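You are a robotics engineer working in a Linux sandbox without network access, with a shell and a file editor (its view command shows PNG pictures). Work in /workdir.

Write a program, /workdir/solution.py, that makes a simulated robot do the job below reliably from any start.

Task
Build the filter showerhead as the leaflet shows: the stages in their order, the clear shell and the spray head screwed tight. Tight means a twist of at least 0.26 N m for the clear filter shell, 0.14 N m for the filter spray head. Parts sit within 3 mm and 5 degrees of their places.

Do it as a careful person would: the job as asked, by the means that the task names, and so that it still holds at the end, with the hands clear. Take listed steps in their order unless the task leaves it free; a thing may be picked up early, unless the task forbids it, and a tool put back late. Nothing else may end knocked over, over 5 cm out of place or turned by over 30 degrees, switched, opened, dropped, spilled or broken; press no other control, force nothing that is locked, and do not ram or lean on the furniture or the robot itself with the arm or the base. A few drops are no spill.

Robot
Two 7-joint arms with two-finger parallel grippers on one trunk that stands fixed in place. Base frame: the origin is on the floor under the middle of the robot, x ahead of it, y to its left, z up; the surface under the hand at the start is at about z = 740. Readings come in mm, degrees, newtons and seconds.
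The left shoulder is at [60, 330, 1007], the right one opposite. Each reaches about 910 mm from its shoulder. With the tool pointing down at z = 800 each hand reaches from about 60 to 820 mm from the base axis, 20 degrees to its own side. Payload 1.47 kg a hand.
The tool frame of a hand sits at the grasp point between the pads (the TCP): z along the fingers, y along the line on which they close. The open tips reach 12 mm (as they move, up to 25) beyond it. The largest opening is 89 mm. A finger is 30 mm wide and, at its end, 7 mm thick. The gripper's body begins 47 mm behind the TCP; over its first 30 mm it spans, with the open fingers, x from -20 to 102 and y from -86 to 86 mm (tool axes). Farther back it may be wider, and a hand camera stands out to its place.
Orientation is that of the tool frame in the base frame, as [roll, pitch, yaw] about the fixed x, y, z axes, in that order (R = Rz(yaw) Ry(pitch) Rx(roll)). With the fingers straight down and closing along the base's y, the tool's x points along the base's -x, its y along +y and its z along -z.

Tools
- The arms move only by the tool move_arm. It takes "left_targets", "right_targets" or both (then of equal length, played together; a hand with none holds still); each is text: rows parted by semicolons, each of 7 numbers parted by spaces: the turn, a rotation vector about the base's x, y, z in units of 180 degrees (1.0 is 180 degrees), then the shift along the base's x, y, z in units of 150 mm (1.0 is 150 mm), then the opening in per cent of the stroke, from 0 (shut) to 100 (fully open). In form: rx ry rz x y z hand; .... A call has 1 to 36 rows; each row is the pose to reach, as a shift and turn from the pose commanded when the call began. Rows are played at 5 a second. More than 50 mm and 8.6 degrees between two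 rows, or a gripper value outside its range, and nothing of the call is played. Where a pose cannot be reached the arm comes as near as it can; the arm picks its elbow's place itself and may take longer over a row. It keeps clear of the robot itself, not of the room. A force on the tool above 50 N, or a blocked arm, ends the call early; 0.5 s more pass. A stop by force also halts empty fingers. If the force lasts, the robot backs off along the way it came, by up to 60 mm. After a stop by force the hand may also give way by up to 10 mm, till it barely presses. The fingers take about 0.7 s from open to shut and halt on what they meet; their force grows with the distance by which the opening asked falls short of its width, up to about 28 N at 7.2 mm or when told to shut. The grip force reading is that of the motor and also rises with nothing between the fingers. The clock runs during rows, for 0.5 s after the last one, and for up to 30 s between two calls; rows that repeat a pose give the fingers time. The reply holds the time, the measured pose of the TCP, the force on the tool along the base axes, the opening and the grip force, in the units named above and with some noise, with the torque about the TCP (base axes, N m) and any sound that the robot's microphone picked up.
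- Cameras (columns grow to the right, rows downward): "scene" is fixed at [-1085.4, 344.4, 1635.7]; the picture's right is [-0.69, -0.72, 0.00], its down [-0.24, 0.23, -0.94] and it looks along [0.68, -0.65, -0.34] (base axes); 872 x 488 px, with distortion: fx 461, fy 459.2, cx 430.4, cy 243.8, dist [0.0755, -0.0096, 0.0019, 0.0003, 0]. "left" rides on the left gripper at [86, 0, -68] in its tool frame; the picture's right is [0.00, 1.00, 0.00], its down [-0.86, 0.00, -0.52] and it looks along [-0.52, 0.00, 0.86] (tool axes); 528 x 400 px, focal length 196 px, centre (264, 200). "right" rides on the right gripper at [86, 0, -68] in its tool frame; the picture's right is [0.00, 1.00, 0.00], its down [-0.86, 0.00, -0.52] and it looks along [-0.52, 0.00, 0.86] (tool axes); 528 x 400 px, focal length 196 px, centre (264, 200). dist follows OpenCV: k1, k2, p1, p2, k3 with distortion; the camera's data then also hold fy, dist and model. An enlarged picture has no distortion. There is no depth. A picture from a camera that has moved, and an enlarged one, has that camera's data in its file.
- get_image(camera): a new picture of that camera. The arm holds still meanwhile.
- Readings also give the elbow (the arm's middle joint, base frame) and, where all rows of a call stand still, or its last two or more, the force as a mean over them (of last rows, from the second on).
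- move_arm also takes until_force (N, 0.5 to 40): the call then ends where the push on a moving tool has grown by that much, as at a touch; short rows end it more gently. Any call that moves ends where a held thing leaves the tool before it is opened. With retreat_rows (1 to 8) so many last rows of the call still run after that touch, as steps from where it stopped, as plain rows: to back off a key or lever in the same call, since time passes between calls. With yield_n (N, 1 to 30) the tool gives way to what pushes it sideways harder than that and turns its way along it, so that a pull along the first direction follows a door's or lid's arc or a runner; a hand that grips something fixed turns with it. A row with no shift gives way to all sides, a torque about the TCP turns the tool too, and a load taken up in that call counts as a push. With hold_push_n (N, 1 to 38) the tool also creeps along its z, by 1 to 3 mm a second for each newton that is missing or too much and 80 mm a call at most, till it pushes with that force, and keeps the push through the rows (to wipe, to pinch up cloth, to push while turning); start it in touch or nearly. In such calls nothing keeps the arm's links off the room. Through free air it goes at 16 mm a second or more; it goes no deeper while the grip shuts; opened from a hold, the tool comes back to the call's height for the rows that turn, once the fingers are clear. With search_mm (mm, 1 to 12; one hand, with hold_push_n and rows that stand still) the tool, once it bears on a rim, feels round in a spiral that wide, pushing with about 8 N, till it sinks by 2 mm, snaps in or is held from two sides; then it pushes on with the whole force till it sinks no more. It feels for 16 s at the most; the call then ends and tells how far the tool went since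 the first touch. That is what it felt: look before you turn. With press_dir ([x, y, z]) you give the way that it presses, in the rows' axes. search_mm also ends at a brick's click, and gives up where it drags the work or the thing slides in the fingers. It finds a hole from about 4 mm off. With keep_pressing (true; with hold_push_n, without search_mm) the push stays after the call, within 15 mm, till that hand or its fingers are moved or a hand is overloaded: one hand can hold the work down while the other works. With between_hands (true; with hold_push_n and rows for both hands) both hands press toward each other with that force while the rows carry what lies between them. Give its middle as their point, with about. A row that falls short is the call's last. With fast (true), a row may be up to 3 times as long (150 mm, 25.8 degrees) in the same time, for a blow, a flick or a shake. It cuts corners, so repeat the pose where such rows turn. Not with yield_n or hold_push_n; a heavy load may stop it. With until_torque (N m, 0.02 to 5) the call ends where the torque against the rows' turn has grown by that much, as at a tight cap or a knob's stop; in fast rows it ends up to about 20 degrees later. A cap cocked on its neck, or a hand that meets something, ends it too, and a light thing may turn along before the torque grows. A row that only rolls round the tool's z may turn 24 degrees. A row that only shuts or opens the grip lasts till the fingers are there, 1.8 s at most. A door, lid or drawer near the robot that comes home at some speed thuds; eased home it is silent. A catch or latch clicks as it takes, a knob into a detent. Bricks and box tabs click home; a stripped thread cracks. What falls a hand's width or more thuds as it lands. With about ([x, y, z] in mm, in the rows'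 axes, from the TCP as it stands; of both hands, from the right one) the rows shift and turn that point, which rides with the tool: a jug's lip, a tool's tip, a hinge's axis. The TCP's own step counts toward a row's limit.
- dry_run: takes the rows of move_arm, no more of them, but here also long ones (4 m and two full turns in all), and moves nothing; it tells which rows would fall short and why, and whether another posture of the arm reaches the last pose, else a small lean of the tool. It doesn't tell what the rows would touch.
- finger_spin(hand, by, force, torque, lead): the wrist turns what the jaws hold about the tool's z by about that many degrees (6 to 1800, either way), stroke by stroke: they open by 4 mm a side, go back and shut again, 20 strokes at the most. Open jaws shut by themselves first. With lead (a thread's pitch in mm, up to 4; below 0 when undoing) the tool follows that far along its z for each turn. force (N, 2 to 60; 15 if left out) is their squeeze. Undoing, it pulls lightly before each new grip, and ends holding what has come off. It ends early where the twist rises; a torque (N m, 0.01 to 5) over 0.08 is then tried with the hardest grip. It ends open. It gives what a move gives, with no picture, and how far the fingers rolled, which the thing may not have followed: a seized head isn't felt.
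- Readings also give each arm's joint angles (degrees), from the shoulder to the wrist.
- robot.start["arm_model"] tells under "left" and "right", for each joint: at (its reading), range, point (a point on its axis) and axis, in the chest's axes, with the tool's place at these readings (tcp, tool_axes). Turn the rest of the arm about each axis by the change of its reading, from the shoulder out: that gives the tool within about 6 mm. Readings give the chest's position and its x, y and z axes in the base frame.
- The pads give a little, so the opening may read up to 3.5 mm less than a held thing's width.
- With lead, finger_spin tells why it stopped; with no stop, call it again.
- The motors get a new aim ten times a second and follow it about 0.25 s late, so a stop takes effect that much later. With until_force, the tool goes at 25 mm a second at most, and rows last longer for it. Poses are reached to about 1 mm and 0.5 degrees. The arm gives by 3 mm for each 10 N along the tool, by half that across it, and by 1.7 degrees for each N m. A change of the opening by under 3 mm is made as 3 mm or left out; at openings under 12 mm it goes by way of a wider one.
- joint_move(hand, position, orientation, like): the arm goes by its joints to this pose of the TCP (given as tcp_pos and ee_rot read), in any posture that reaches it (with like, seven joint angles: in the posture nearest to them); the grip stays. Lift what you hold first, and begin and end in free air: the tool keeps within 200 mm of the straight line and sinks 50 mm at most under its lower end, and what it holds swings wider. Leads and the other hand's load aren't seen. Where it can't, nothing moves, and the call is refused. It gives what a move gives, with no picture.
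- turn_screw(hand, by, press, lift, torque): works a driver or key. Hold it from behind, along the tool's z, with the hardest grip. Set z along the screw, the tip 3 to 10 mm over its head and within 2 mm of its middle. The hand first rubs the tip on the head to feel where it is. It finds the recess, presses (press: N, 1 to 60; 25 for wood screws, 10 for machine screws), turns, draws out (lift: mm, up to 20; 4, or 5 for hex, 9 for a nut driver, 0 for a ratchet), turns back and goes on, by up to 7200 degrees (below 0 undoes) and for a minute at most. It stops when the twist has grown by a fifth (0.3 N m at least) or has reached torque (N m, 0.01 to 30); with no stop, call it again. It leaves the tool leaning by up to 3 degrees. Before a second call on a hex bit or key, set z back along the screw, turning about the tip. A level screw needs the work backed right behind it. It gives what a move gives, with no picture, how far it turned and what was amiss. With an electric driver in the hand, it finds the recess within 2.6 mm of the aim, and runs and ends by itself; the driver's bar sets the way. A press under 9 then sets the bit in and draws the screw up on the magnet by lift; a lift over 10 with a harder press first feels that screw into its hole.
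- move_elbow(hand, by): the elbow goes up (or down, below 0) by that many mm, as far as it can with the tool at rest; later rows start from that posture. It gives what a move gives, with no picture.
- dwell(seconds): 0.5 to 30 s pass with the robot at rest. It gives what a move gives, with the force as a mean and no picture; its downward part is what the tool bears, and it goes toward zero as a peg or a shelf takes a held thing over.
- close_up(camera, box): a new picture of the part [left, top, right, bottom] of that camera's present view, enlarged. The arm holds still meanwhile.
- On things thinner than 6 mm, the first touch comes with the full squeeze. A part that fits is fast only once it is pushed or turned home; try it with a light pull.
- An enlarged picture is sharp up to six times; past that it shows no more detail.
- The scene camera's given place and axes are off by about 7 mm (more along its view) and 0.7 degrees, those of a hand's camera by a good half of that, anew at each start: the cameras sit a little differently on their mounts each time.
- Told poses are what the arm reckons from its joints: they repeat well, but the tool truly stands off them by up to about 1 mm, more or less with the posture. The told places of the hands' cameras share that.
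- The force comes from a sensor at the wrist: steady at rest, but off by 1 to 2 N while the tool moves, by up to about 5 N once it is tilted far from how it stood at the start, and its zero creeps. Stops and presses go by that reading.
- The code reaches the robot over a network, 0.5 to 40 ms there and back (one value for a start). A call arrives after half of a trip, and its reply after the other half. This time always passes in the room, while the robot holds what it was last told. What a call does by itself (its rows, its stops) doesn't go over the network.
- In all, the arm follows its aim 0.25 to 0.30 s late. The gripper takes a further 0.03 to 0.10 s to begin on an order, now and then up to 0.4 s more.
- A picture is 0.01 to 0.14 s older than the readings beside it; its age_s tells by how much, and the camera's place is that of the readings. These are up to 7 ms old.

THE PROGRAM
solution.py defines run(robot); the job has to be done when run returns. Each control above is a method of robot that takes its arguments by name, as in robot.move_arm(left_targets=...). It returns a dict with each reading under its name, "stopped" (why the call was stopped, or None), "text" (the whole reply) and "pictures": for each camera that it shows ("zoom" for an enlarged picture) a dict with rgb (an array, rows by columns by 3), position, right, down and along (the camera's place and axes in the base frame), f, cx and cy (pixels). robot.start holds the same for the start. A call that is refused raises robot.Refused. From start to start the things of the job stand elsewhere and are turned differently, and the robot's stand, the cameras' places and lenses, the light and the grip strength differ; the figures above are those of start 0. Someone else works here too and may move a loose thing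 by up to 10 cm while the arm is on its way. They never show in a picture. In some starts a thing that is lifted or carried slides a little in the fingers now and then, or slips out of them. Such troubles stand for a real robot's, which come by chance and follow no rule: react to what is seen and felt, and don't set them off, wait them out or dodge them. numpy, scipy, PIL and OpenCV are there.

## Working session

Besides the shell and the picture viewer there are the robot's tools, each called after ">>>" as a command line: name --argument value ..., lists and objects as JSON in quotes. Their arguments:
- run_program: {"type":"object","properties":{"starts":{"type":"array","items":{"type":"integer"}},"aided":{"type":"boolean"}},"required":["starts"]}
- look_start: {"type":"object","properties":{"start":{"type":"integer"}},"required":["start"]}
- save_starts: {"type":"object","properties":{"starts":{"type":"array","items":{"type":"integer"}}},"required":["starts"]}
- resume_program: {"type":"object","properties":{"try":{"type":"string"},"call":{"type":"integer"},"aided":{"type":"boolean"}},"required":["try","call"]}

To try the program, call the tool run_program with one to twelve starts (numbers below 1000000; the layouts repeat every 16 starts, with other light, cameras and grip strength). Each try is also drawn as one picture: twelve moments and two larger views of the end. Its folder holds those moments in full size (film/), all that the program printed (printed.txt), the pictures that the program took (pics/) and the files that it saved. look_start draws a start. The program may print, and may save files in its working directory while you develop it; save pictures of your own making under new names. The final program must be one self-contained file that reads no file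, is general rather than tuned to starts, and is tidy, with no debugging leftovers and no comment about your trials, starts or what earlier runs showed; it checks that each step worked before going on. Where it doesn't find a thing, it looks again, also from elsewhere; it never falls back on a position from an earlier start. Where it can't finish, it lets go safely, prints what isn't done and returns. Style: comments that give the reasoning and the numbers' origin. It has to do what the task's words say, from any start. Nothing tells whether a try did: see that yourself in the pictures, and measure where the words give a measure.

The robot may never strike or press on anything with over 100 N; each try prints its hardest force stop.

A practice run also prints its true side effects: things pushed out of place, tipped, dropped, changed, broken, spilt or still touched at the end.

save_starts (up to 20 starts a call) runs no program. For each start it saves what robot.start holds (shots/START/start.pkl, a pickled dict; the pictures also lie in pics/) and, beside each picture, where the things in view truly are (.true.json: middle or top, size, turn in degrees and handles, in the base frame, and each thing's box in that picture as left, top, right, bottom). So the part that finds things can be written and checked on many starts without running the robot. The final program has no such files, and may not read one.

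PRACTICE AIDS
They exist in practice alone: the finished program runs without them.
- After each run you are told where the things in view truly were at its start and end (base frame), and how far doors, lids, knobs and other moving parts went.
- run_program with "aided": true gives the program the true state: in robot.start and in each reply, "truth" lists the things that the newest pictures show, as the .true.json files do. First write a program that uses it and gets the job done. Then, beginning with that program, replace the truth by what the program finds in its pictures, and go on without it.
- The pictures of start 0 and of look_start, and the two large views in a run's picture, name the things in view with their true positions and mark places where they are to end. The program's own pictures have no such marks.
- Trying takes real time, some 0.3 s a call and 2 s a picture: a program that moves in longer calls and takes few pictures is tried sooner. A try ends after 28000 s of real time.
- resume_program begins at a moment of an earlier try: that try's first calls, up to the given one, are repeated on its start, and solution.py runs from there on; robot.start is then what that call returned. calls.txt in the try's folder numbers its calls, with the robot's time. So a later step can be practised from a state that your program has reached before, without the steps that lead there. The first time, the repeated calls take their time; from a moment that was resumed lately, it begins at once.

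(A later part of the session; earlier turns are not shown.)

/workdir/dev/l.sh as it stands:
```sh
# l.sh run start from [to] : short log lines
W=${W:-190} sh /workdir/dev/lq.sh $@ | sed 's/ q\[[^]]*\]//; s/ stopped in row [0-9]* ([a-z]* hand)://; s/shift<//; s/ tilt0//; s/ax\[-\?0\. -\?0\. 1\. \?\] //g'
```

>>> run_program --starts '[800,801,802,803,804,805,806,807,808,809,810,811]'

```text
start 800: the program ran to its end; ended at 945 s after 560 calls; force stops 0; side effects: none; picture: runs/095_start800/film.png
truly, at the start (base frame, mm): shower filter base middle [438.0, -185.0, 809.0], turned -15.0 degrees; filter housing seal middle [448.0, 34.0, 757.0], turned -89.0 degrees; steel filter screen middle [447.0, 124.0, 758.0], turned -89.0 degrees; cotton filter stage middle [646.0, -382.0, 747.0], turned 108.0 degrees; copper filter stage middle [664.0, 128.0, 755.0], turned 54.0 degrees; carbon filter stage middle [522.0, -179.0, 755.0], turned -167.0 degrees; mineral filter stage middle [576.0, 146.0, 755.0], turned -135.0 degrees; steel filter screen middle [453.0, -306.0, 758.0], turned -89.0 degrees; flow restrictor middle [386.0, -39.0, 757.0], turned -21.0 degrees; clear filter shell middle [607.0, -228.0, 776.0], turned -129.0 degrees; filter spray head middle [654.0, -2.0, 780.0], turned -99.0 degrees; brown work board middle [535.0, -89.0, 752.0], turned -89.0 degrees
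truly, at the end (base frame, mm): shower filter base middle [560.0, -89.0, 809.0], turned -32.0 degrees; filter housing seal middle [560.0, -89.0, 780.0], turned -108.0 degrees; steel filter screen middle [561.0, -89.0, 854.0], turned -93.0 degrees; cotton filter stage middle [560.0, -89.0, 803.0], turned 111.0 degrees; copper filter stage middle [560.0, -89.0, 817.0], turned 20.0 degrees; carbon filter stage middle [560.0, -89.0, 831.0], turned 156.0 degrees; mineral filter stage middle [561.0, -89.0, 845.0], turned -134.0 degrees; flow restrictor middle [560.0, -89.0, 895.0], turned -25.0 degrees; clear filter shell middle [560.0, -89.0, 837.0], turned 62.0 degrees; filter spray head middle [560.0, -89.0, 916.0], turned -101.0 degrees
The base is in its place.
The seal is in its place.
The lower screen is in its place.
The cotton stage is in its place.
Trouble with the copper stage: it is no longer between the fingers.
The copper stage is in its place.
The carbon stage is in its place.
The mineral stage is in its place.
The upper screen is in its place.
The shell is tightened with 0.60 N m.
The shell is in its place.
The restrictor is in its place.
The spray head is tightened with 0.36 N m.
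The spray head is in its place.
The showerhead is built.

start 801: the program ran to its end; ended at 892 s after 512 calls; force stops 0; side effects: none; picture: runs/095_start801/film.png
truly, at the start (base frame, mm): shower filter base middle [290.0, -61.0, 809.0], turned -109.0 degrees; filter housing seal middle [359.0, 134.0, 757.0], turned -90.0 degrees; steel filter screen middle [359.0, 225.0, 758.0], turned -90.0 degrees; cotton filter stage middle [530.0, -254.0, 755.0], turned -17.0 degrees; copper filter stage middle [560.0, 23.0, 755.0], turned 51.0 degrees; carbon filter stage middle [434.0, -77.0, 755.0], turned 95.0 degrees; mineral filter stage middle [415.0, 302.0, 747.0], turned -29.0 degrees; steel filter screen middle [359.0, -205.0, 758.0], turned -90.0 degrees; flow restrictor middle [298.0, 3.0, 757.0], turned -118.0 degrees; clear filter shell middle [523.0, -97.0, 776.0], turned -48.0 degrees; filter spray head middle [518.0, 167.0, 780.0], turned 16.0 degrees; brown work board middle [444.0, 10.0, 752.0], turned -90.0 degrees; shower filter leaflet middle [754.0, 7.0, 873.0], turned -97.0 degrees
truly, at the end (base frame, mm): shower filter base middle [469.0, 10.0, 809.0], turned -93.0 degrees; filter housing seal middle [470.0, 10.0, 780.0], turned -106.0 degrees; steel filter screen middle [469.0, 10.0, 794.0], turned -93.0 degrees; copper filter stage middle [470.0, 9.0, 817.0], turned 77.0 degrees; carbon filter stage middle [469.0, 10.0, 831.0], turned 136.0 degrees; mineral filter stage middle [470.0, 10.0, 845.0], turned -31.0 degrees; steel filter screen middle [470.0, 10.0, 854.0], turned -93.0 degrees; flow restrictor middle [469.0, 10.0, 895.0], turned -115.0 degrees; clear filter shell middle [469.0, 10.0, 837.0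], turned 65.0 degrees; filter spray head middle [469.0, 10.0, 916.0], turned 13.0 degrees
truly, parts that move: heated towel rail switch slides from 0 (shut) to 13 (open) mm: 0 at the start, 0 to 0 on the way, 0 at the end
The base is in its place.
The seal is in its place.
The lower screen is in its place.
The cotton stage is in its place.
The copper stage is in its place.
The carbon stage is in its place.
The mineral stage is in its place.
The upper screen is in its place.
The shell is tightened with 0.55 N m.
The shell is in its place.
The restrictor is in its place.
The spray head is tightened with 0.31 N m.
The spray head is in its place.
The showerhead is built.

start 802: the program ran to its end; ended at 985 s after 568 calls; force stops 0; side effects: none; picture: runs/095_start802/film.png
truly, at the start (base frame, mm): shower filter base middle [480.0, -146.0, 809.0], turned -80.0 degrees; filter housing seal middle [443.0, -18.0, 757.0], turned -92.0 degrees; steel filter screen middle [446.0, 73.0, 758.0], turned -92.0 degrees; cotton filter stage middle [674.0, -412.0, 754.0], turned -47.0 degrees; copper filter stage middle [605.0, 23.0, 755.0], turned -136.0 degrees; carbon filter stage middle [538.0, -240.0, 755.0], turned 88.0 degrees; mineral filter stage middle [514.0, 152.0, 747.0], turned 65.0 degrees; steel filter screen middle [434.0, -357.0, 758.0], turned -92.0 degrees; flow restrictor middle [476.0, -214.0, 757.0], turned -156.0 degrees; clear filter shell middle [648.0, -291.0, 775.0], turned 177.0 degrees; filter spray head middle [639.0, -203.0, 780.0], turned 4.0 degrees; brown work board middle [525.0, -145.0, 752.0], turned -92.0 degrees
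truly, at the end (base frame, mm): shower filter base middle [550.0, -145.0, 809.0], turned -95.0 degrees; filter housing seal middle [551.0, -145.0, 780.0], turned -95.0 degrees; steel filter screen middle [551.0, -145.0, 794.0], turned -96.0 degrees; cotton filter stage middle [551.0, -145.0, 803.0], turned -71.0 degrees; copper filter stage middle [551.0, -145.0, 817.0], turned -140.0 degrees; carbon filter stage middle [550.0, -145.0, 831.0], turned 38.0 degrees; mineral filter stage middle [550.0, -145.0, 845.0], turned 60.0 degrees; steel filter screen middle [550.0, -145.0, 854.0], turned -94.0 degrees; clear filter shell middle [550.0, -145.0, 837.0], turned 84.0 degrees; filter spray head middle [550.0, -145.0, 916.0], turned 122.0 degrees
The base is in its place.
The seal is in its place.
The lower screen is in its place.
The cotton stage is in its place.
The copper stage is in its place.
The carbon stage is in its place.
The mineral stage is in its place.
The upper screen is in its place.
The shell is tightened with 0.60 N m.
The shell is in its place.
The restrictor is in its place.
The spray head is tightened with 0.33 N m.
The spray head is in its place.
The showerhead is built.

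start 803: the program ran to its end; ended at 901 s after 530 calls; force stops 0; side effects: none; picture: runs/095_start803/film.png
truly, at the start (base frame, mm): shower filter base middle [364.0, -72.0, 809.0], turned 13.0 degrees; filter housing seal middle [405.0, 139.0, 757.0], turned -91.0 degrees; steel filter screen middle [406.0, 230.0, 758.0], turned -90.0 degrees; cotton filter stage middle [623.0, -264.0, 752.0], turned -20.0 degrees; copper filter stage middle [633.0, -40.0, 755.0], turned 92.0 degrees; carbon filter stage middle [491.0, -67.0, 755.0], turned 36.0 degrees; mineral filter stage middle [516.0, 103.0, 755.0], turned -43.0 degrees; steel filter screen middle [402.0, -200.0, 758.0], turned -90.0 degrees; flow restrictor middle [337.0, 39.0, 757.0], turned -106.0 degrees; clear filter shell middle [624.0, -130.0, 776.0], turned 90.0 degrees; filter spray head middle [656.0, 296.0, 772.0], turned 175.0 degrees; brown work board middle [489.0, 14.0, 752.0], turned -90.0 degrees; shower filter leaflet middle [820.0, 10.0, 873.0], turned -102.0 degrees
truly, at the end (base frame, mm): shower filter base middle [514.0, 14.0, 809.0], turned 26.0 degrees; filter housing seal middle [515.0, 14.0, 780.0], turned -109.0 degrees; steel filter screen middle [514.0, 14.0, 794.0], turned -95.0 degrees; cotton filter stage middle [514.0, 14.0, 803.0], turned -27.0 degrees; copper filter stage middle [514.0, 14.0, 817.0], turned 89.0 degrees; carbon filter stage middle [515.0, 14.0, 831.0], turned 46.0 degrees; mineral filter stage middle [515.0, 14.0, 845.0], turned -94.0 degrees; steel filter screen middle [514.0, 14.0, 854.0], turned -100.0 degrees; flow restrictor middle [514.0, 14.0, 895.0], turned -107.0 degrees; clear filter shell middle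 [514.0, 14.0, 837.0], turned -118.0 degrees; filter spray head middle [514.0, 14.0, 916.0], turned 174.0 degrees
The base is in its place.
The seal is in its place.
The lower screen is in its place.
The cotton stage is in its place.
The copper stage is in its place.
The carbon stage is in its place.
The mineral stage is in its place.
The upper screen is in its place.
The shell is tightened with 0.69 N m.
The shell is in its place.
The restrictor is in its place.
The spray head is tightened with 0.31 N m.
The spray head is in its place.
The showerhead is built.

start 804: the program ran to its end; ended at 946 s after 527 calls; force stops 0; side effects: none; picture: runs/095_start804/film.png
truly, at the start (base frame, mm): shower filter base middle [446.0, -40.0, 809.0], turned 58.0 degrees; filter housing seal middle [498.0, 59.0, 757.0], turned -89.0 degrees; steel filter screen middle [496.0, 149.0, 758.0], turned -89.0 degrees; cotton filter stage middle [695.0, -384.0, 747.0], turned 97.0 degrees; copper filter stage middle [728.0, -4.0, 755.0], turned -76.0 degrees; carbon filter stage middle [528.0, -51.0, 755.0], turned -95.0 degrees; mineral filter stage middle [571.0, 68.0, 755.0], turned -169.0 degrees; steel filter screen middle [504.0, -281.0, 758.0], turned -89.0 degrees; flow restrictor middle [431.0, -201.0, 757.0], turned -105.0 degrees; clear filter shell middle [654.0, -200.0, 776.0], turned -179.0 degrees; filter spray head middle [672.0, -84.0, 780.0], turned 10.0 degrees; brown work board middle [585.0, -64.0, 752.0], turned -89.0 degrees
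truly, at the end (base frame, mm): shower filter base middle [610.0, -64.0, 809.0], turned -32.0 degrees; filter housing seal middle [611.0, -63.0, 780.0], turned -92.0 degrees; steel filter screen middle [610.0, -63.0, 794.0], turned -32.0 degrees; cotton filter stage middle [610.0, -63.0, 803.0], turned 151.0 degrees; copper filter stage middle [610.0, -63.0, 817.0], turned -22.0 degrees; carbon filter stage middle [610.0, -63.0, 831.0], turned -113.0 degrees; mineral filter stage middle [610.0, -63.0, 845.0], turned -172.0 degrees; steel filter screen middle [610.0, -63.0, 854.0], turned -94.0 degrees; clear filter shell middle [610.0, -63.0, 837.0], turned 78.0 degrees; filter spray head middle [610.0, -63.0, 916.0], turned 127.0 degrees
The base is in its place.
The seal is in its place.
The lower screen is in its place.
The cotton stage is in its place.
The copper stage is in its place.
The carbon stage is in its place.
The mineral stage is in its place.
The upper screen is in its place.
The shell is tightened with 0.55 N m.
The shell is in its place.
The restrictor is in its place.
The spray head is tightened with 0.30 N m.
The spray head is in its place.
The showerhead is built.

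start 805: the program ran to its end; ended at 1015 s after 596 calls; force stops 0; side effects: none; picture: runs/095_start805/film.png
truly, at the start (base frame, mm): shower filter base middle [323.0, -137.0, 809.0], turned 119.0 degrees; filter housing seal middle [359.0, 34.0, 757.0], turned -90.0 degrees; steel filter screen middle [359.0, 125.0, 758.0], turned -90.0 degrees; cotton filter stage middle [438.0, -396.0, 747.0], turned -150.0 degrees; copper filter stage middle [529.0, 199.0, 747.0], turned 80.0 degrees; carbon filter stage middle [426.0, -170.0, 755.0], turned 9.0 degrees; mineral filter stage middle [430.0, 155.0, 755.0], turned 25.0 degrees; steel filter screen middle [359.0, -305.0, 758.0], turned -90.0 degrees; flow restrictor middle [377.0, -28.0, 757.0], turned -120.0 degrees; clear filter shell middle [554.0, -167.0, 776.0], turned 110.0 degrees; filter spray head middle [529.0, 108.0, 780.0], turned -128.0 degrees; brown work board middle [444.0, -90.0, 752.0], turned -90.0 degrees; shower filter leaflet middle [732.0, -96.0, 873.0], turned -92.0 degrees
truly, at the end (base frame, mm): shower filter base middle [469.0, -90.0, 809.0], turned 87.0 degrees; filter housing seal middle [470.0, -90.0, 780.0], turned 10.0 degrees; steel filter screen middle [469.0, -90.0, 794.0], turned -66.0 degrees; cotton filter stage middle [469.0, -90.0, 803.0], turned -161.0 degrees; copper filter stage middle [469.0, -90.0, 817.0], turned -105.0 degrees; carbon filter stage middle [470.0, -90.0, 831.0], turned -10.0 degrees; mineral filter stage middle [469.0, -90.0, 845.0], turned 24.0 degrees; steel filter screen middle [469.0, -90.0, 854.0], turned -86.0 degrees; flow restrictor middle [469.0, -90.0, 895.0], turned -108.0 degrees; clear filter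 shell middle [469.0, -90.0, 837.0], turned -88.0 degrees; filter spray head middle [469.0, -90.0, 916.0], turned -126.0 degrees
The base is in its place.
The seal is in its place.
Trouble with the lower screen: there is no room to put it in.
Trouble with the lower screen: there is no room to put it in.
The lower screen is in its place.
The cotton stage is in its place.
The copper stage is in its place.
The carbon stage is in its place.
The mineral stage is in its place.
The upper screen is in its place.
The shell is tightened with 0.52 N m.
The shell is in its place.
The restrictor is in its place.
The spray head is tightened with 0.37 N m.
The spray head is in its place.
The showerhead is built.

start 806: the program ran to its end; ended at 948 s after 547 calls; force stops 0; side effects: none; picture: runs/095_start806/film.png
truly, at the start (base frame, mm): shower filter base middle [340.0, 6.0, 809.0], turned -81.0 degrees; filter housing seal middle [359.0, 85.0, 757.0], turned -90.0 degrees; steel filter screen middle [359.0, 175.0, 758.0], turned -90.0 degrees; cotton filter stage middle [578.0, -199.0, 755.0], turned -50.0 degrees; copper filter stage middle [507.0, 267.0, 747.0], turned 11.0 degrees; carbon filter stage middle [386.0, -134.0, 755.0], turned 153.0 degrees; mineral filter stage middle [477.0, 158.0, 755.0], turned 78.0 degrees; steel filter screen middle [359.0, -255.0, 758.0], turned -90.0 degrees; flow restrictor middle [438.0, -137.0, 757.0], turned -26.0 degrees; clear filter shell middle [566.0, -114.0, 776.0], turned -123.0 degrees; filter spray head middle [586.0, 222.0, 780.0], turned -98.0 degrees; brown work board middle [444.0, -40.0, 752.0], turned -90.0 degrees; shower filter leaflet middle [749.0, -10.0, 873.0], turned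 -93.0 degrees
truly, at the end (base frame, mm): shower filter base middle [469.0, -40.0, 809.0], turned -93.0 degrees; filter housing seal middle [470.0, -40.0, 780.0], turned -110.0 degrees; steel filter screen middle [469.0, -40.0, 854.0], turned -105.0 degrees; cotton filter stage middle [470.0, -40.0, 803.0], turned 97.0 degrees; copper filter stage middle [469.0, -40.0, 817.0], turned 156.0 degrees; carbon filter stage middle [469.0, -40.0, 831.0], turned 89.0 degrees; mineral filter stage middle [469.0, -40.0, 845.0], turned 74.0 degrees; steel filter screen middle [469.0, -40.0, 794.0], turned -94.0 degrees; flow restrictor middle [469.0, -39.0, 895.0], turned -89.0 degrees; clear filter shell middle [469.0, -40.0, 837.0], turned 63.0 degrees; filter spray head middle [469.0, -40.0, 916.0], turned -100.0 degrees
truly, parts that move: heated towel rail switch slides from 0 (shut) to 13 (open) mm: 0 at the start, 0 to 0 on the way, 0 at the end
The base is in its place.
The seal is in its place.
The lower screen is in its place.
The cotton stage is in its place.
The copper stage is in its place.
The carbon stage is in its place.
The mineral stage is in its place.
The upper screen is in its place.
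The shell is tightened with 0.54 N m.
The shell is in its place.
The restrictor is in its place.
The spray head is tightened with 0.29 N m.
The spray head is in its place.
The showerhead is built.

start 807: the program ran to its end; ended at 1056 s after 607 calls; force stops 0; side effects: none; picture: runs/095_start807/film.png
truly, at the start (base frame, mm): shower filter base middle [410.0, -99.0, 809.0], turned 176.0 degrees; filter housing seal middle [459.0, 84.0, 757.0], turned -90.0 degrees; steel filter screen middle [459.0, 175.0, 758.0], turned -90.0 degrees; cotton filter stage middle [584.0, -214.0, 755.0], turned 146.0 degrees; copper filter stage middle [644.0, 143.0, 755.0], turned 143.0 degrees; carbon filter stage middle [376.0, -21.0, 753.0], turned -38.0 degrees; mineral filter stage middle [565.0, 113.0, 755.0], turned -95.0 degrees; steel filter screen middle [459.0, -255.0, 758.0], turned -90.0 degrees; flow restrictor middle [376.0, -269.0, 749.0], turned 75.0 degrees; clear filter shell middle [667.0, -61.0, 776.0], turned -7.0 degrees; filter spray head middle [602.0, 286.0, 772.0], turned 7.0 degrees; brown work board middle [544.0, -40.0, 752.0], turned -90.0 degrees
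truly, at the end (base frame, mm): shower filter base middle [569.0, -40.0, 809.0], turned 147.0 degrees; filter housing seal middle [570.0, -41.0, 780.0], turned -94.0 degrees; steel filter screen middle [570.0, -41.0, 794.0], turned -104.0 degrees; cotton filter stage middle [569.0, -41.0, 803.0], turned 144.0 degrees; copper filter stage middle [569.0, -41.0, 817.0], turned 140.0 degrees; carbon filter stage middle [570.0, -41.0, 831.0], turned -132.0 degrees; mineral filter stage middle [570.0, -40.0, 845.0], turned -99.0 degrees; steel filter screen middle [570.0, -40.0, 854.0], turned 74.0 degrees; clear filter shell middle [569.0, -40.0, 837.0], turned -81.0 degrees; filter spray head middle [569.0, -40.0, 916.0], turned 8.0 degrees
The base is in its place.
The seal is in its place.
The lower screen is in its place.
The cotton stage is in its place.
The copper stage is in its place.
The carbon stage is in its place.
The mineral stage is in its place.
The upper screen is in its place.
The shell is tightened with 0.51 N m.
The shell is in its place.
Trouble with the restrictor: it doesn't lie as it seemed to.
The restrictor is in its place.
The spray head is tightened with 0.31 N m.
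The spray head is in its place.
The showerhead is built.

start 808: the program ran to its end; ended at 850 s after 483 calls; force stops 0; side effects: none; picture: runs/095_start808/film.png
truly, at the start (base frame, mm): shower filter base middle [419.0, -40.0, 809.0], turned -90.0 degrees; filter housing seal middle [309.0, 84.0, 757.0], turned -90.0 degrees; steel filter screen middle [309.0, 175.0, 758.0], turned -90.0 degrees; cotton filter stage middle [309.0, -337.0, 747.0], turned -146.0 degrees; copper filter stage middle [536.0, 290.0, 747.0], turned -147.0 degrees; carbon filter stage middle [390.0, -198.0, 755.0], turned 32.0 degrees; mineral filter stage middle [412.0, 252.0, 747.0], turned -63.0 degrees; steel filter screen middle [309.0, -255.0, 758.0], turned -90.0 degrees; flow restrictor middle [364.0, -36.0, 757.0], turned 120.0 degrees; clear filter shell middle [505.0, -50.0, 776.0], turned -70.0 degrees; filter spray head middle [486.0, 56.0, 780.0], turned -35.0 degrees; brown work board middle [394.0, -40.0, 752.0], turned -90.0 degrees; shower filter leaflet middle [719.0, -95.0, 873.0], turned -98.0 degrees
truly, at the end (base frame, mm): shower filter base middle [419.0, -40.0, 809.0], turned -93.0 degrees; filter housing seal middle [419.0, -40.0, 780.0], turned -17.0 degrees; steel filter screen middle [419.0, -40.0, 854.0], turned -94.0 degrees; cotton filter stage middle [419.0, -41.0, 803.0], turned 179.0 degrees; copper filter stage middle [419.0, -40.0, 817.0], turned -150.0 degrees; carbon filter stage middle [419.0, -40.0, 831.0], turned 29.0 degrees; mineral filter stage middle [419.0, -40.0, 845.0], turned -70.0 degrees; flow restrictor middle [419.0, -40.0, 895.0], turned 28.0 degrees; clear filter shell middle [419.0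, -40.0, 837.0], turned 92.0 degrees; filter spray head middle [419.0, -40.0, 916.0], turned -52.0 degrees
The seal is in its place.
The lower screen is in its place.
The cotton stage is in its place.
The copper stage is in its place.
The carbon stage is in its place.
Trouble with the mineral stage: it is no longer between the fingers.
The mineral stage is in its place.
The upper screen is in its place.
The shell is tightened with 0.50 N m.
The shell is in its place.
The restrictor is in its place.
The spray head is tightened with 0.28 N m.
The spray head is in its place.
The showerhead is built.

start 809: the program ran to its end; ended at 953 s after 548 calls; force stops 0; side effects: none; picture: runs/095_start809/film.png
truly, at the start (base frame, mm): shower filter base middle [392.0, 34.0, 809.0], turned 56.0 degrees; filter housing seal middle [436.0, 175.0, 757.0], turned -88.0 degrees; steel filter screen middle [433.0, 266.0, 758.0], turned -88.0 degrees; cotton filter stage middle [533.0, -188.0, 755.0], turned -29.0 degrees; copper filter stage middle [704.0, 344.0, 747.0], turned 119.0 degrees; carbon filter stage middle [479.0, -19.0, 755.0], turned -76.0 degrees; mineral filter stage middle [554.0, 353.0, 747.0], turned -99.0 degrees; steel filter screen middle [448.0, -164.0, 758.0], turned -88.0 degrees; flow restrictor middle [481.0, -68.0, 757.0], turned 71.0 degrees; clear filter shell middle [646.0, 4.0, 776.0], turned 120.0 degrees; filter spray head middle [654.0, 175.0, 780.0], turned -21.0 degrees; brown work board middle [526.0, 53.0, 752.0], turned -88.0 degrees; shower filter leaflet middle [844.0, -38.0, 873.0], turned -96.0 degrees
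truly, at the end (base frame, mm): shower filter base middle [551.0, 54.0, 809.0], turned 29.0 degrees; filter housing seal middle [551.0, 54.0, 780.0], turned -91.0 degrees; steel filter screen middle [551.0, 54.0, 854.0], turned -93.0 degrees; cotton filter stage middle [551.0, 54.0, 803.0], turned -4.0 degrees; copper filter stage middle [551.0, 55.0, 817.0], turned 114.0 degrees; carbon filter stage middle [551.0, 55.0, 831.0], turned -73.0 degrees; mineral filter stage middle [551.0, 55.0, 845.0], turned -104.0 degrees; steel filter screen middle [551.0, 54.0, 794.0], turned -91.0 degrees; flow restrictor middle [551.0, 54.0, 895.0], turned 69.0 degrees; clear filter shell middle [551.0, 54.0, 837.0], turned -82.0 degrees; filter spray head middle [551.0, 54.0, 916.0], turned -24.0 degrees
truly, parts that move: heated towel rail switch slides from 0 (shut) to 13 (open) mm: 0 at the start, 0 to 0 on the way, 0 at the end
The base is in its place.
The seal is in its place.
The lower screen is in its place.
The cotton stage is in its place.
The copper stage is in its place.
The carbon stage is in its place.
The mineral stage is in its place.
The upper screen is in its place.
The shell is tightened with 0.51 N m.
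The shell is in its place.
The restrictor is in its place.
The spray head is tightened with 0.33 N m.
The spray head is in its place.
The showerhead is built.

start 810: the program ran to its end; ended at 979 s after 565 calls; force stops 0; side effects: none; picture: runs/095_start810/film.png
truly, at the start (base frame, mm): shower filter base middle [505.0, -43.0, 809.0], turned -83.0 degrees; filter housing seal middle [409.0, 185.0, 757.0], turned -90.0 degrees; steel filter screen middle [409.0, 275.0, 758.0], turned -90.0 degrees; cotton filter stage middle [485.0, -213.0, 753.0], turned 39.0 degrees; copper filter stage middle [624.0, 266.0, 755.0], turned -17.0 degrees; carbon filter stage middle [373.0, -79.0, 755.0], turned -25.0 degrees; mineral filter stage middle [499.0, 334.0, 753.0], turned 104.0 degrees; steel filter screen middle [409.0, -155.0, 758.0], turned -90.0 degrees; flow restrictor middle [396.0, -23.0, 757.0], turned 153.0 degrees; clear filter shell middle [627.0, 44.0, 776.0], turned 65.0 degrees; filter spray head middle [642.0, 363.0, 772.0], turned -166.0 degrees; brown work board middle [494.0, 60.0, 752.0], turned -90.0 degrees; shower filter leaflet middle [822.0, 73.0, 873.0], turned -91.0 degrees
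truly, at the end (base frame, mm): shower filter base middle [519.0, 60.0, 809.0], turned -93.0 degrees; filter housing seal middle [520.0, 60.0, 780.0], turned -80.0 degrees; steel filter screen middle [519.0, 60.0, 794.0], turned -93.0 degrees; cotton filter stage middle [519.0, 60.0, 803.0], turned 31.0 degrees; copper filter stage middle [519.0, 60.0, 817.0], turned -22.0 degrees; carbon filter stage middle [519.0, 60.0, 831.0], turned -28.0 degrees; mineral filter stage middle [520.0, 60.0, 845.0], turned 100.0 degrees; steel filter screen middle [520.0, 60.0, 854.0], turned -94.0 degrees; flow restrictor middle [520.0, 59.0, 895.0], turned 151.0 degrees; clear filter shell middle [519.0, 60.0, 837.0], turned -119.0 degrees; filter spray head middle [520.0, 60.0, 916.0], turned -168.0 degrees
The base is in its place.
The seal is in its place.
The lower screen is in its place.
The cotton stage is in its place.
The copper stage is in its place.
The carbon stage is in its place.
The mineral stage is in its place.
The upper screen is in its place.
The shell is tightened with 0.73 N m.
The shell is in its place.
The restrictor is in its place.
The spray head is tightened with 0.37 N m.
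The spray head is in its place.
The showerhead is built.

start 811: the program ran to its end; ended at 933 s after 554 calls; force stops 0; side effects: none; picture: runs/095_start811/film.png
truly, at the start (base frame, mm): shower filter base middle [294.0, -84.0, 809.0], turned -26.0 degrees; filter housing seal middle [359.0, 84.0, 757.0], turned -90.0 degrees; steel filter screen middle [359.0, 175.0, 758.0], turned -90.0 degrees; cotton filter stage middle [512.0, -214.0, 755.0], turned 38.0 degrees; copper filter stage middle [503.0, 284.0, 747.0], turned -125.0 degrees; carbon filter stage middle [287.0, 75.0, 755.0], turned 104.0 degrees; mineral filter stage middle [475.0, 104.0, 755.0], turned 76.0 degrees; steel filter screen middle [359.0, -255.0, 758.0], turned -90.0 degrees; flow restrictor middle [325.0, -24.0, 757.0], turned -178.0 degrees; clear filter shell middle [546.0, -24.0, 776.0], turned 90.0 degrees; filter spray head middle [573.0, 65.0, 780.0], turned -178.0 degrees; brown work board middle [444.0, -40.0, 752.0], turned -90.0 degrees; shower filter leaflet middle [751.0, 8.0, 873.0], turned -91.0 degrees
truly, at the end (base frame, mm): shower filter base middle [469.0, -40.0, 809.0], turned -33.0 degrees; filter housing seal middle [470.0, -40.0, 780.0], turned -16.0 degrees; steel filter screen middle [469.0, -40.0, 794.0], turned -93.0 degrees; cotton filter stage middle [469.0, -40.0, 803.0], turned 34.0 degrees; copper filter stage middle [469.0, -40.0, 817.0], turned -129.0 degrees; carbon filter stage middle [469.0, -40.0, 831.0], turned 101.0 degrees; mineral filter stage middle [469.0, -40.0, 845.0], turned 42.0 degrees; steel filter screen middle [469.0, -40.0, 854.0], turned 65.0 degrees; flow restrictor middle [469.0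, -40.0, 895.0], turned 180.0 degrees; clear filter shell middle [469.0, -40.0, 837.0], turned 90.0 degrees; filter spray head middle [469.0, -40.0, 916.0], turned -180.0 degrees
The base is in its place.
The seal is in its place.
The lower screen is in its place.
The cotton stage is in its place.
The copper stage is in its place.
The carbon stage is in its place.
The mineral stage is in its place.
The upper screen is in its place.
The shell is tightened with 0.48 N m.
The shell is in its place.
The restrictor is in its place.
The spray head is tightened with 0.31 N m.
The spray head is in its place.
The showerhead is built.
```

View /workdir/runs/095_start807/film.png

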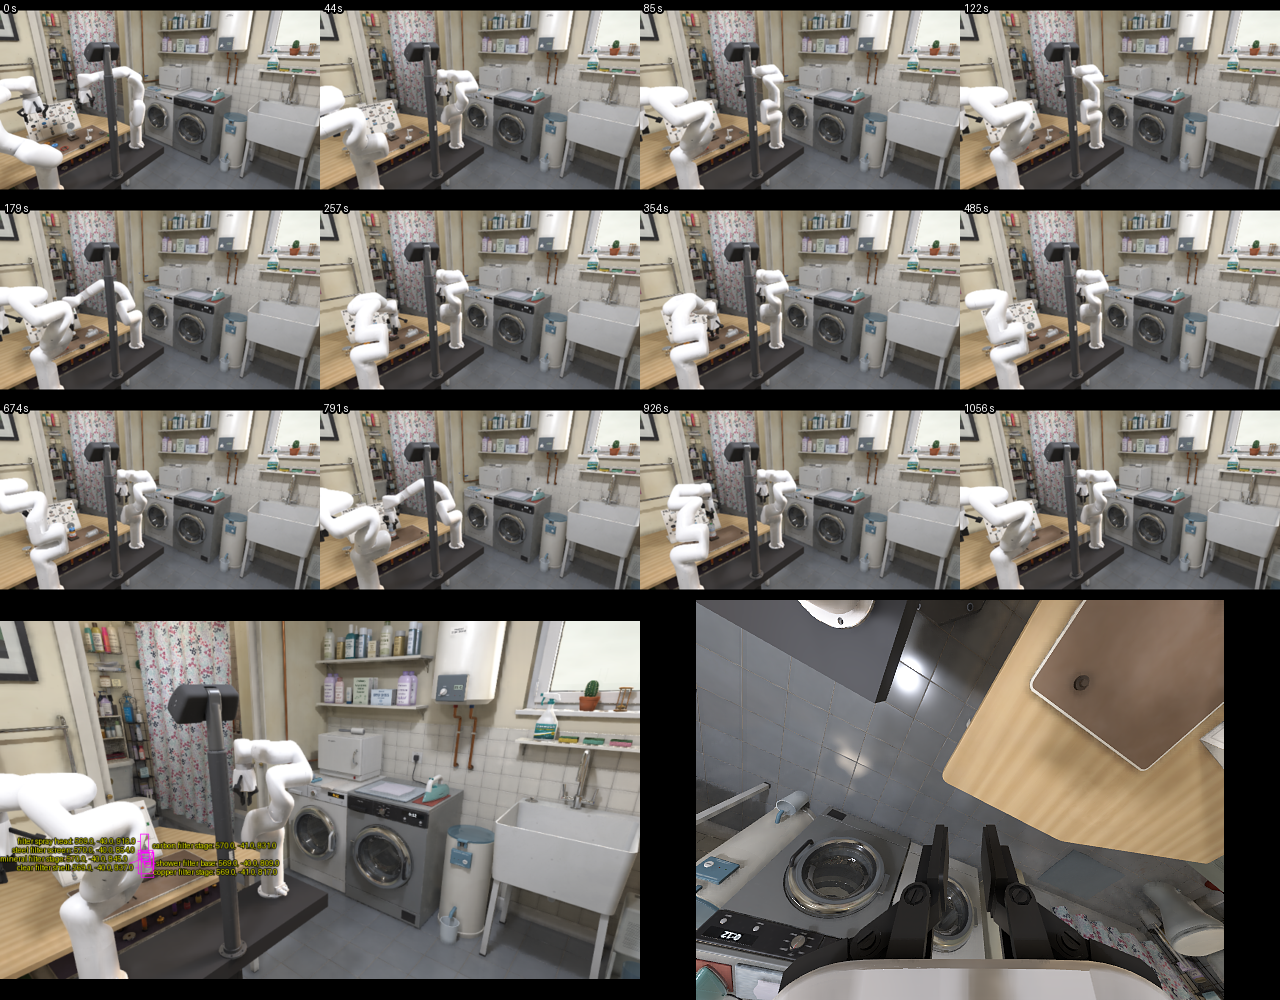

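View /workdir/runs/095_start805/film.png

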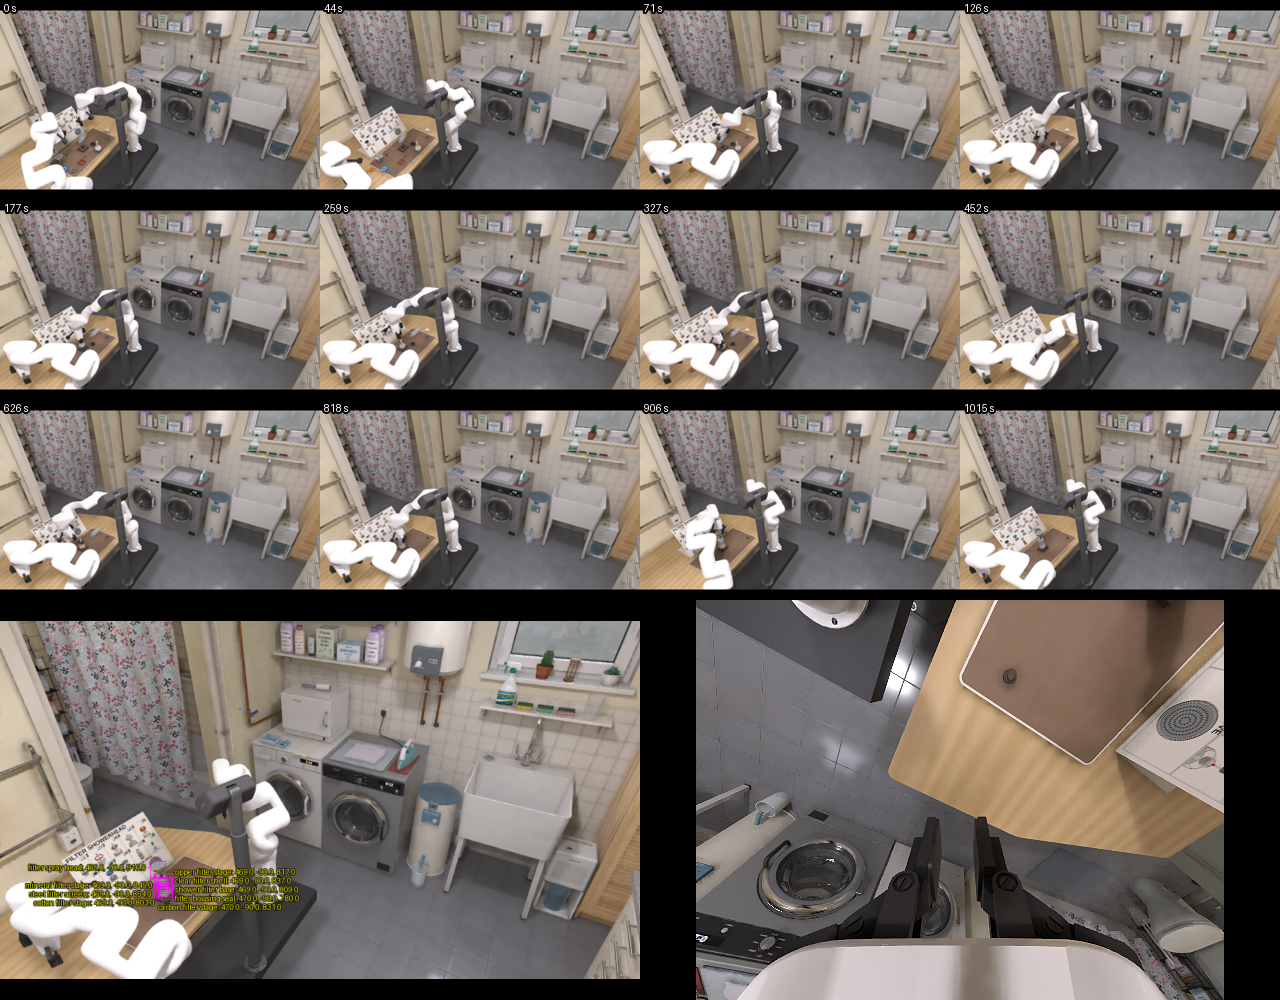

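```bash
cd /workdir; ls runs/095_start807 runs/095_start807/pics | head -30; ls runs/095_start807/pics | wc -l; cat dev/t27.py; cat dev/k.sh
```

```text
runs/095_start807:
calls.txt
film
film.png
pics
printed.txt
solution.py

runs/095_start807/pics:
000_left.json
000_left.png
000_right.json
000_right.png
000_scene.json
000_scene.png
003_left.json
003_left.png
004_right.json
004_right.png
008_zoom.json
008_zoom.png
011_zoom.json
011_zoom.png
013_zoom.json
013_zoom.png
016_zoom.json
016_zoom.png
018_zoom.json
018_zoom.png
021_zoom.json
266
from lib import *
ims=[]
for a in sys.argv[2:]:
    s,n=map(int,a.split(':')); v=[v for v in views(int(sys.argv[1]),s) if v.n<=n][-1]; i=v.info
    it=[(KN[i['part']].shape,Pose(*i['loose'][i['part']]))] if i['part'] in i['loose'] and i['why']!='survey' else []
    ims.append(draw(v,it,s=0.75,label=f"{s} #{v.n} {i['why']}"))
mont(ims,4)
# k.sh run start from [to] : key lines
W=${W:-170} sh /workdir/dev/l.sh $@ | grep -E "${G:-ROUND|PLAN|PLACING|MOVE|INSPECT|THERE|HOLD|LOWERED|STACK|PRESS|SCREWED|PRINT|CRASH|CHAOS}" | sed 's/ | .*//; s/ yaw.*//'
```

```bash
cd /workdir; for s in 802 804 807; do echo == $s; cut -c1-110 runs/095_start$s/calls.txt | grep -nE "close_up|get_image|finger_spin|until_torque" | tail -22 | cut -c1-90; done; head -5 runs/095_start807/calls.txt | cut -c1-200
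```

```text
== 802
402:402 680.7 s close_up
405:405 687.2 s close_up
410:410 694.9 s close_up
415:415 704.4 s close_up
417:417 706.0 s close_up
426:426 723.1 s close_up
428:428 726.1 s close_up
461:461 796.5 s close_up
464:464 803.4 s close_up
465:465 803.4 s close_up
468:468 810.5 s close_up
472:472 816.1 s close_up
476:476 823.0 s close_up
478:478 824.6 s close_up
488:488 836.1 s close_up
491:491 842.3 s close_up
492:492 842.3 s close_up
495:495 851.2 s close_up
498:498 855.7 s close_up
503:503 866.4 s close_up
505:505 868.0 s close_up
567:567 981.2 s close_up
== 804
357:357 609.1 s close_up
362:362 618.5 s close_up
364:364 623.7 s close_up
372:372 642.2 s close_up
374:374 645.5 s close_up
414:414 720.2 s close_up
417:417 726.7 s close_up
418:418 726.7 s close_up
421:421 733.5 s close_up
425:425 739.1 s close_up
429:429 745.1 s close_up
431:431 746.7 s close_up
443:443 761.3 s close_up
446:446 767.0 s close_up
447:447 767.1 s close_up
450:450 775.3 s close_up
454:454 781.2 s close_up
459:459 821.3 s close_up
461:461 823.9 s close_up
468:468 832.5 s close_up
470:470 835.3 s close_up
526:526 940.4 s close_up
== 807
443:443 759.6 s close_up
445:445 762.5 s close_up
488:488 843.4 s close_up
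491:491 849.7 s close_up
492:492 849.7 s close_up
495:495 857.3 s close_up
498:498 864.0 s close_up
499:499 864.0 s close_up
502:502 870.2 s close_up
507:507 877.4 s close_up
511:511 883.5 s close_up
513:513 885.0 s close_up
519:519 892.0 s close_up
522:522 897.8 s close_up
523:523 897.8 s close_up
527:527 907.1 s close_up
530:530 911.6 s close_up
534:534 918.9 s close_up
536:536 920.4 s close_up
538:538 922.9 s close_up
540:540 924.5 s close_up
604:604 1044.6 s close_up
1 2.6 s joint_move
2 4.7 s joint_move
3 4.7 s get_image
4 4.7 s get_image
5 7.7 s move_arm
```

```bash
cd /workdir/dev; cat > t_end.py <<'E'
import sys,glob,cv2,numpy as np
run=sys.argv[1]; ims=[]
for d in sorted(glob.glob(f'/workdir/runs/{run}_start*')):
    f=sorted(glob.glob(d+'/pics/*_zoom.png'))[-1]
    im=cv2.imread(f); im=cv2.resize(im,(330,int(330*im.shape[0]/im.shape[1])))
    c=np.zeros((330,330,3),np.uint8); c[:min(330,im.shape[0])]=im[:330]
    cv2.putText(c,d.split('start')[-1]+' '+f.split('/')[-1],(4,16),0,0.5,(0,255,255),1); ims.append(c)
while len(ims)%4: ims.append(ims[0]*0)
cv2.imwrite('a.png',np.vstack([np.hstack(ims[i:i+4]) for i in range(0,len(ims),4)]))
E
python t_end.py 095
```

```text
(no output)
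```

View /workdir/dev/a.png

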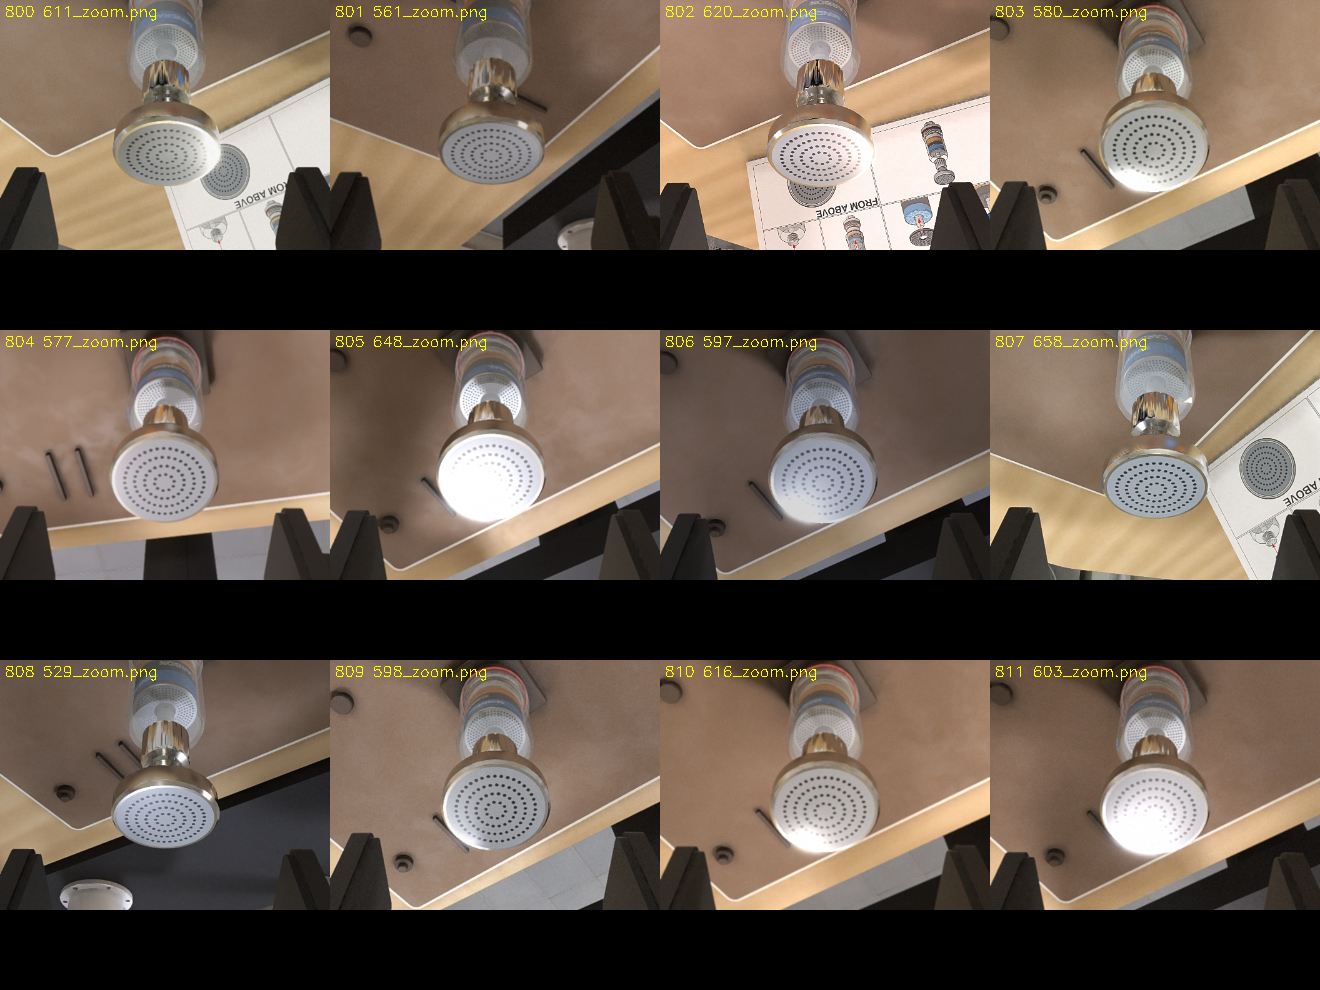

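```bash
cd /workdir/dev; cat > t_res.py <<'E'
import sys,glob,cv2,numpy as np
run=sys.argv[1]; ims=[]
for a in sys.argv[2:]:
    s,lo,hi=a.split(':')
    fs=sorted(glob.glob(f'/workdir/runs/{run}_start{s}/pics/*_zoom.png'))
    for f in fs[int(lo):int(hi) or None]:
        im=cv2.imread(f); im=cv2.resize(im,(264,int(264*im.shape[0]/im.shape[1])))
        c=np.zeros((200,264,3),np.uint8); c[:min(200,im.shape[0])]=im[:200]
        cv2.putText(c,s+' '+f.split('/')[-1],(4,16),0,0.5,(0,255,255),1); ims.append(c)
while len(ims)%5: ims.append(ims[0]*0)
cv2.imwrite('a.png',np.vstack([np.hstack(ims[i:i+5]) for i in range(0,len(ims),5)]))
E
python t_res.py 095 802:-10:-5 804:-12:-7 807:-20:-5
```

```text
(no output)
```

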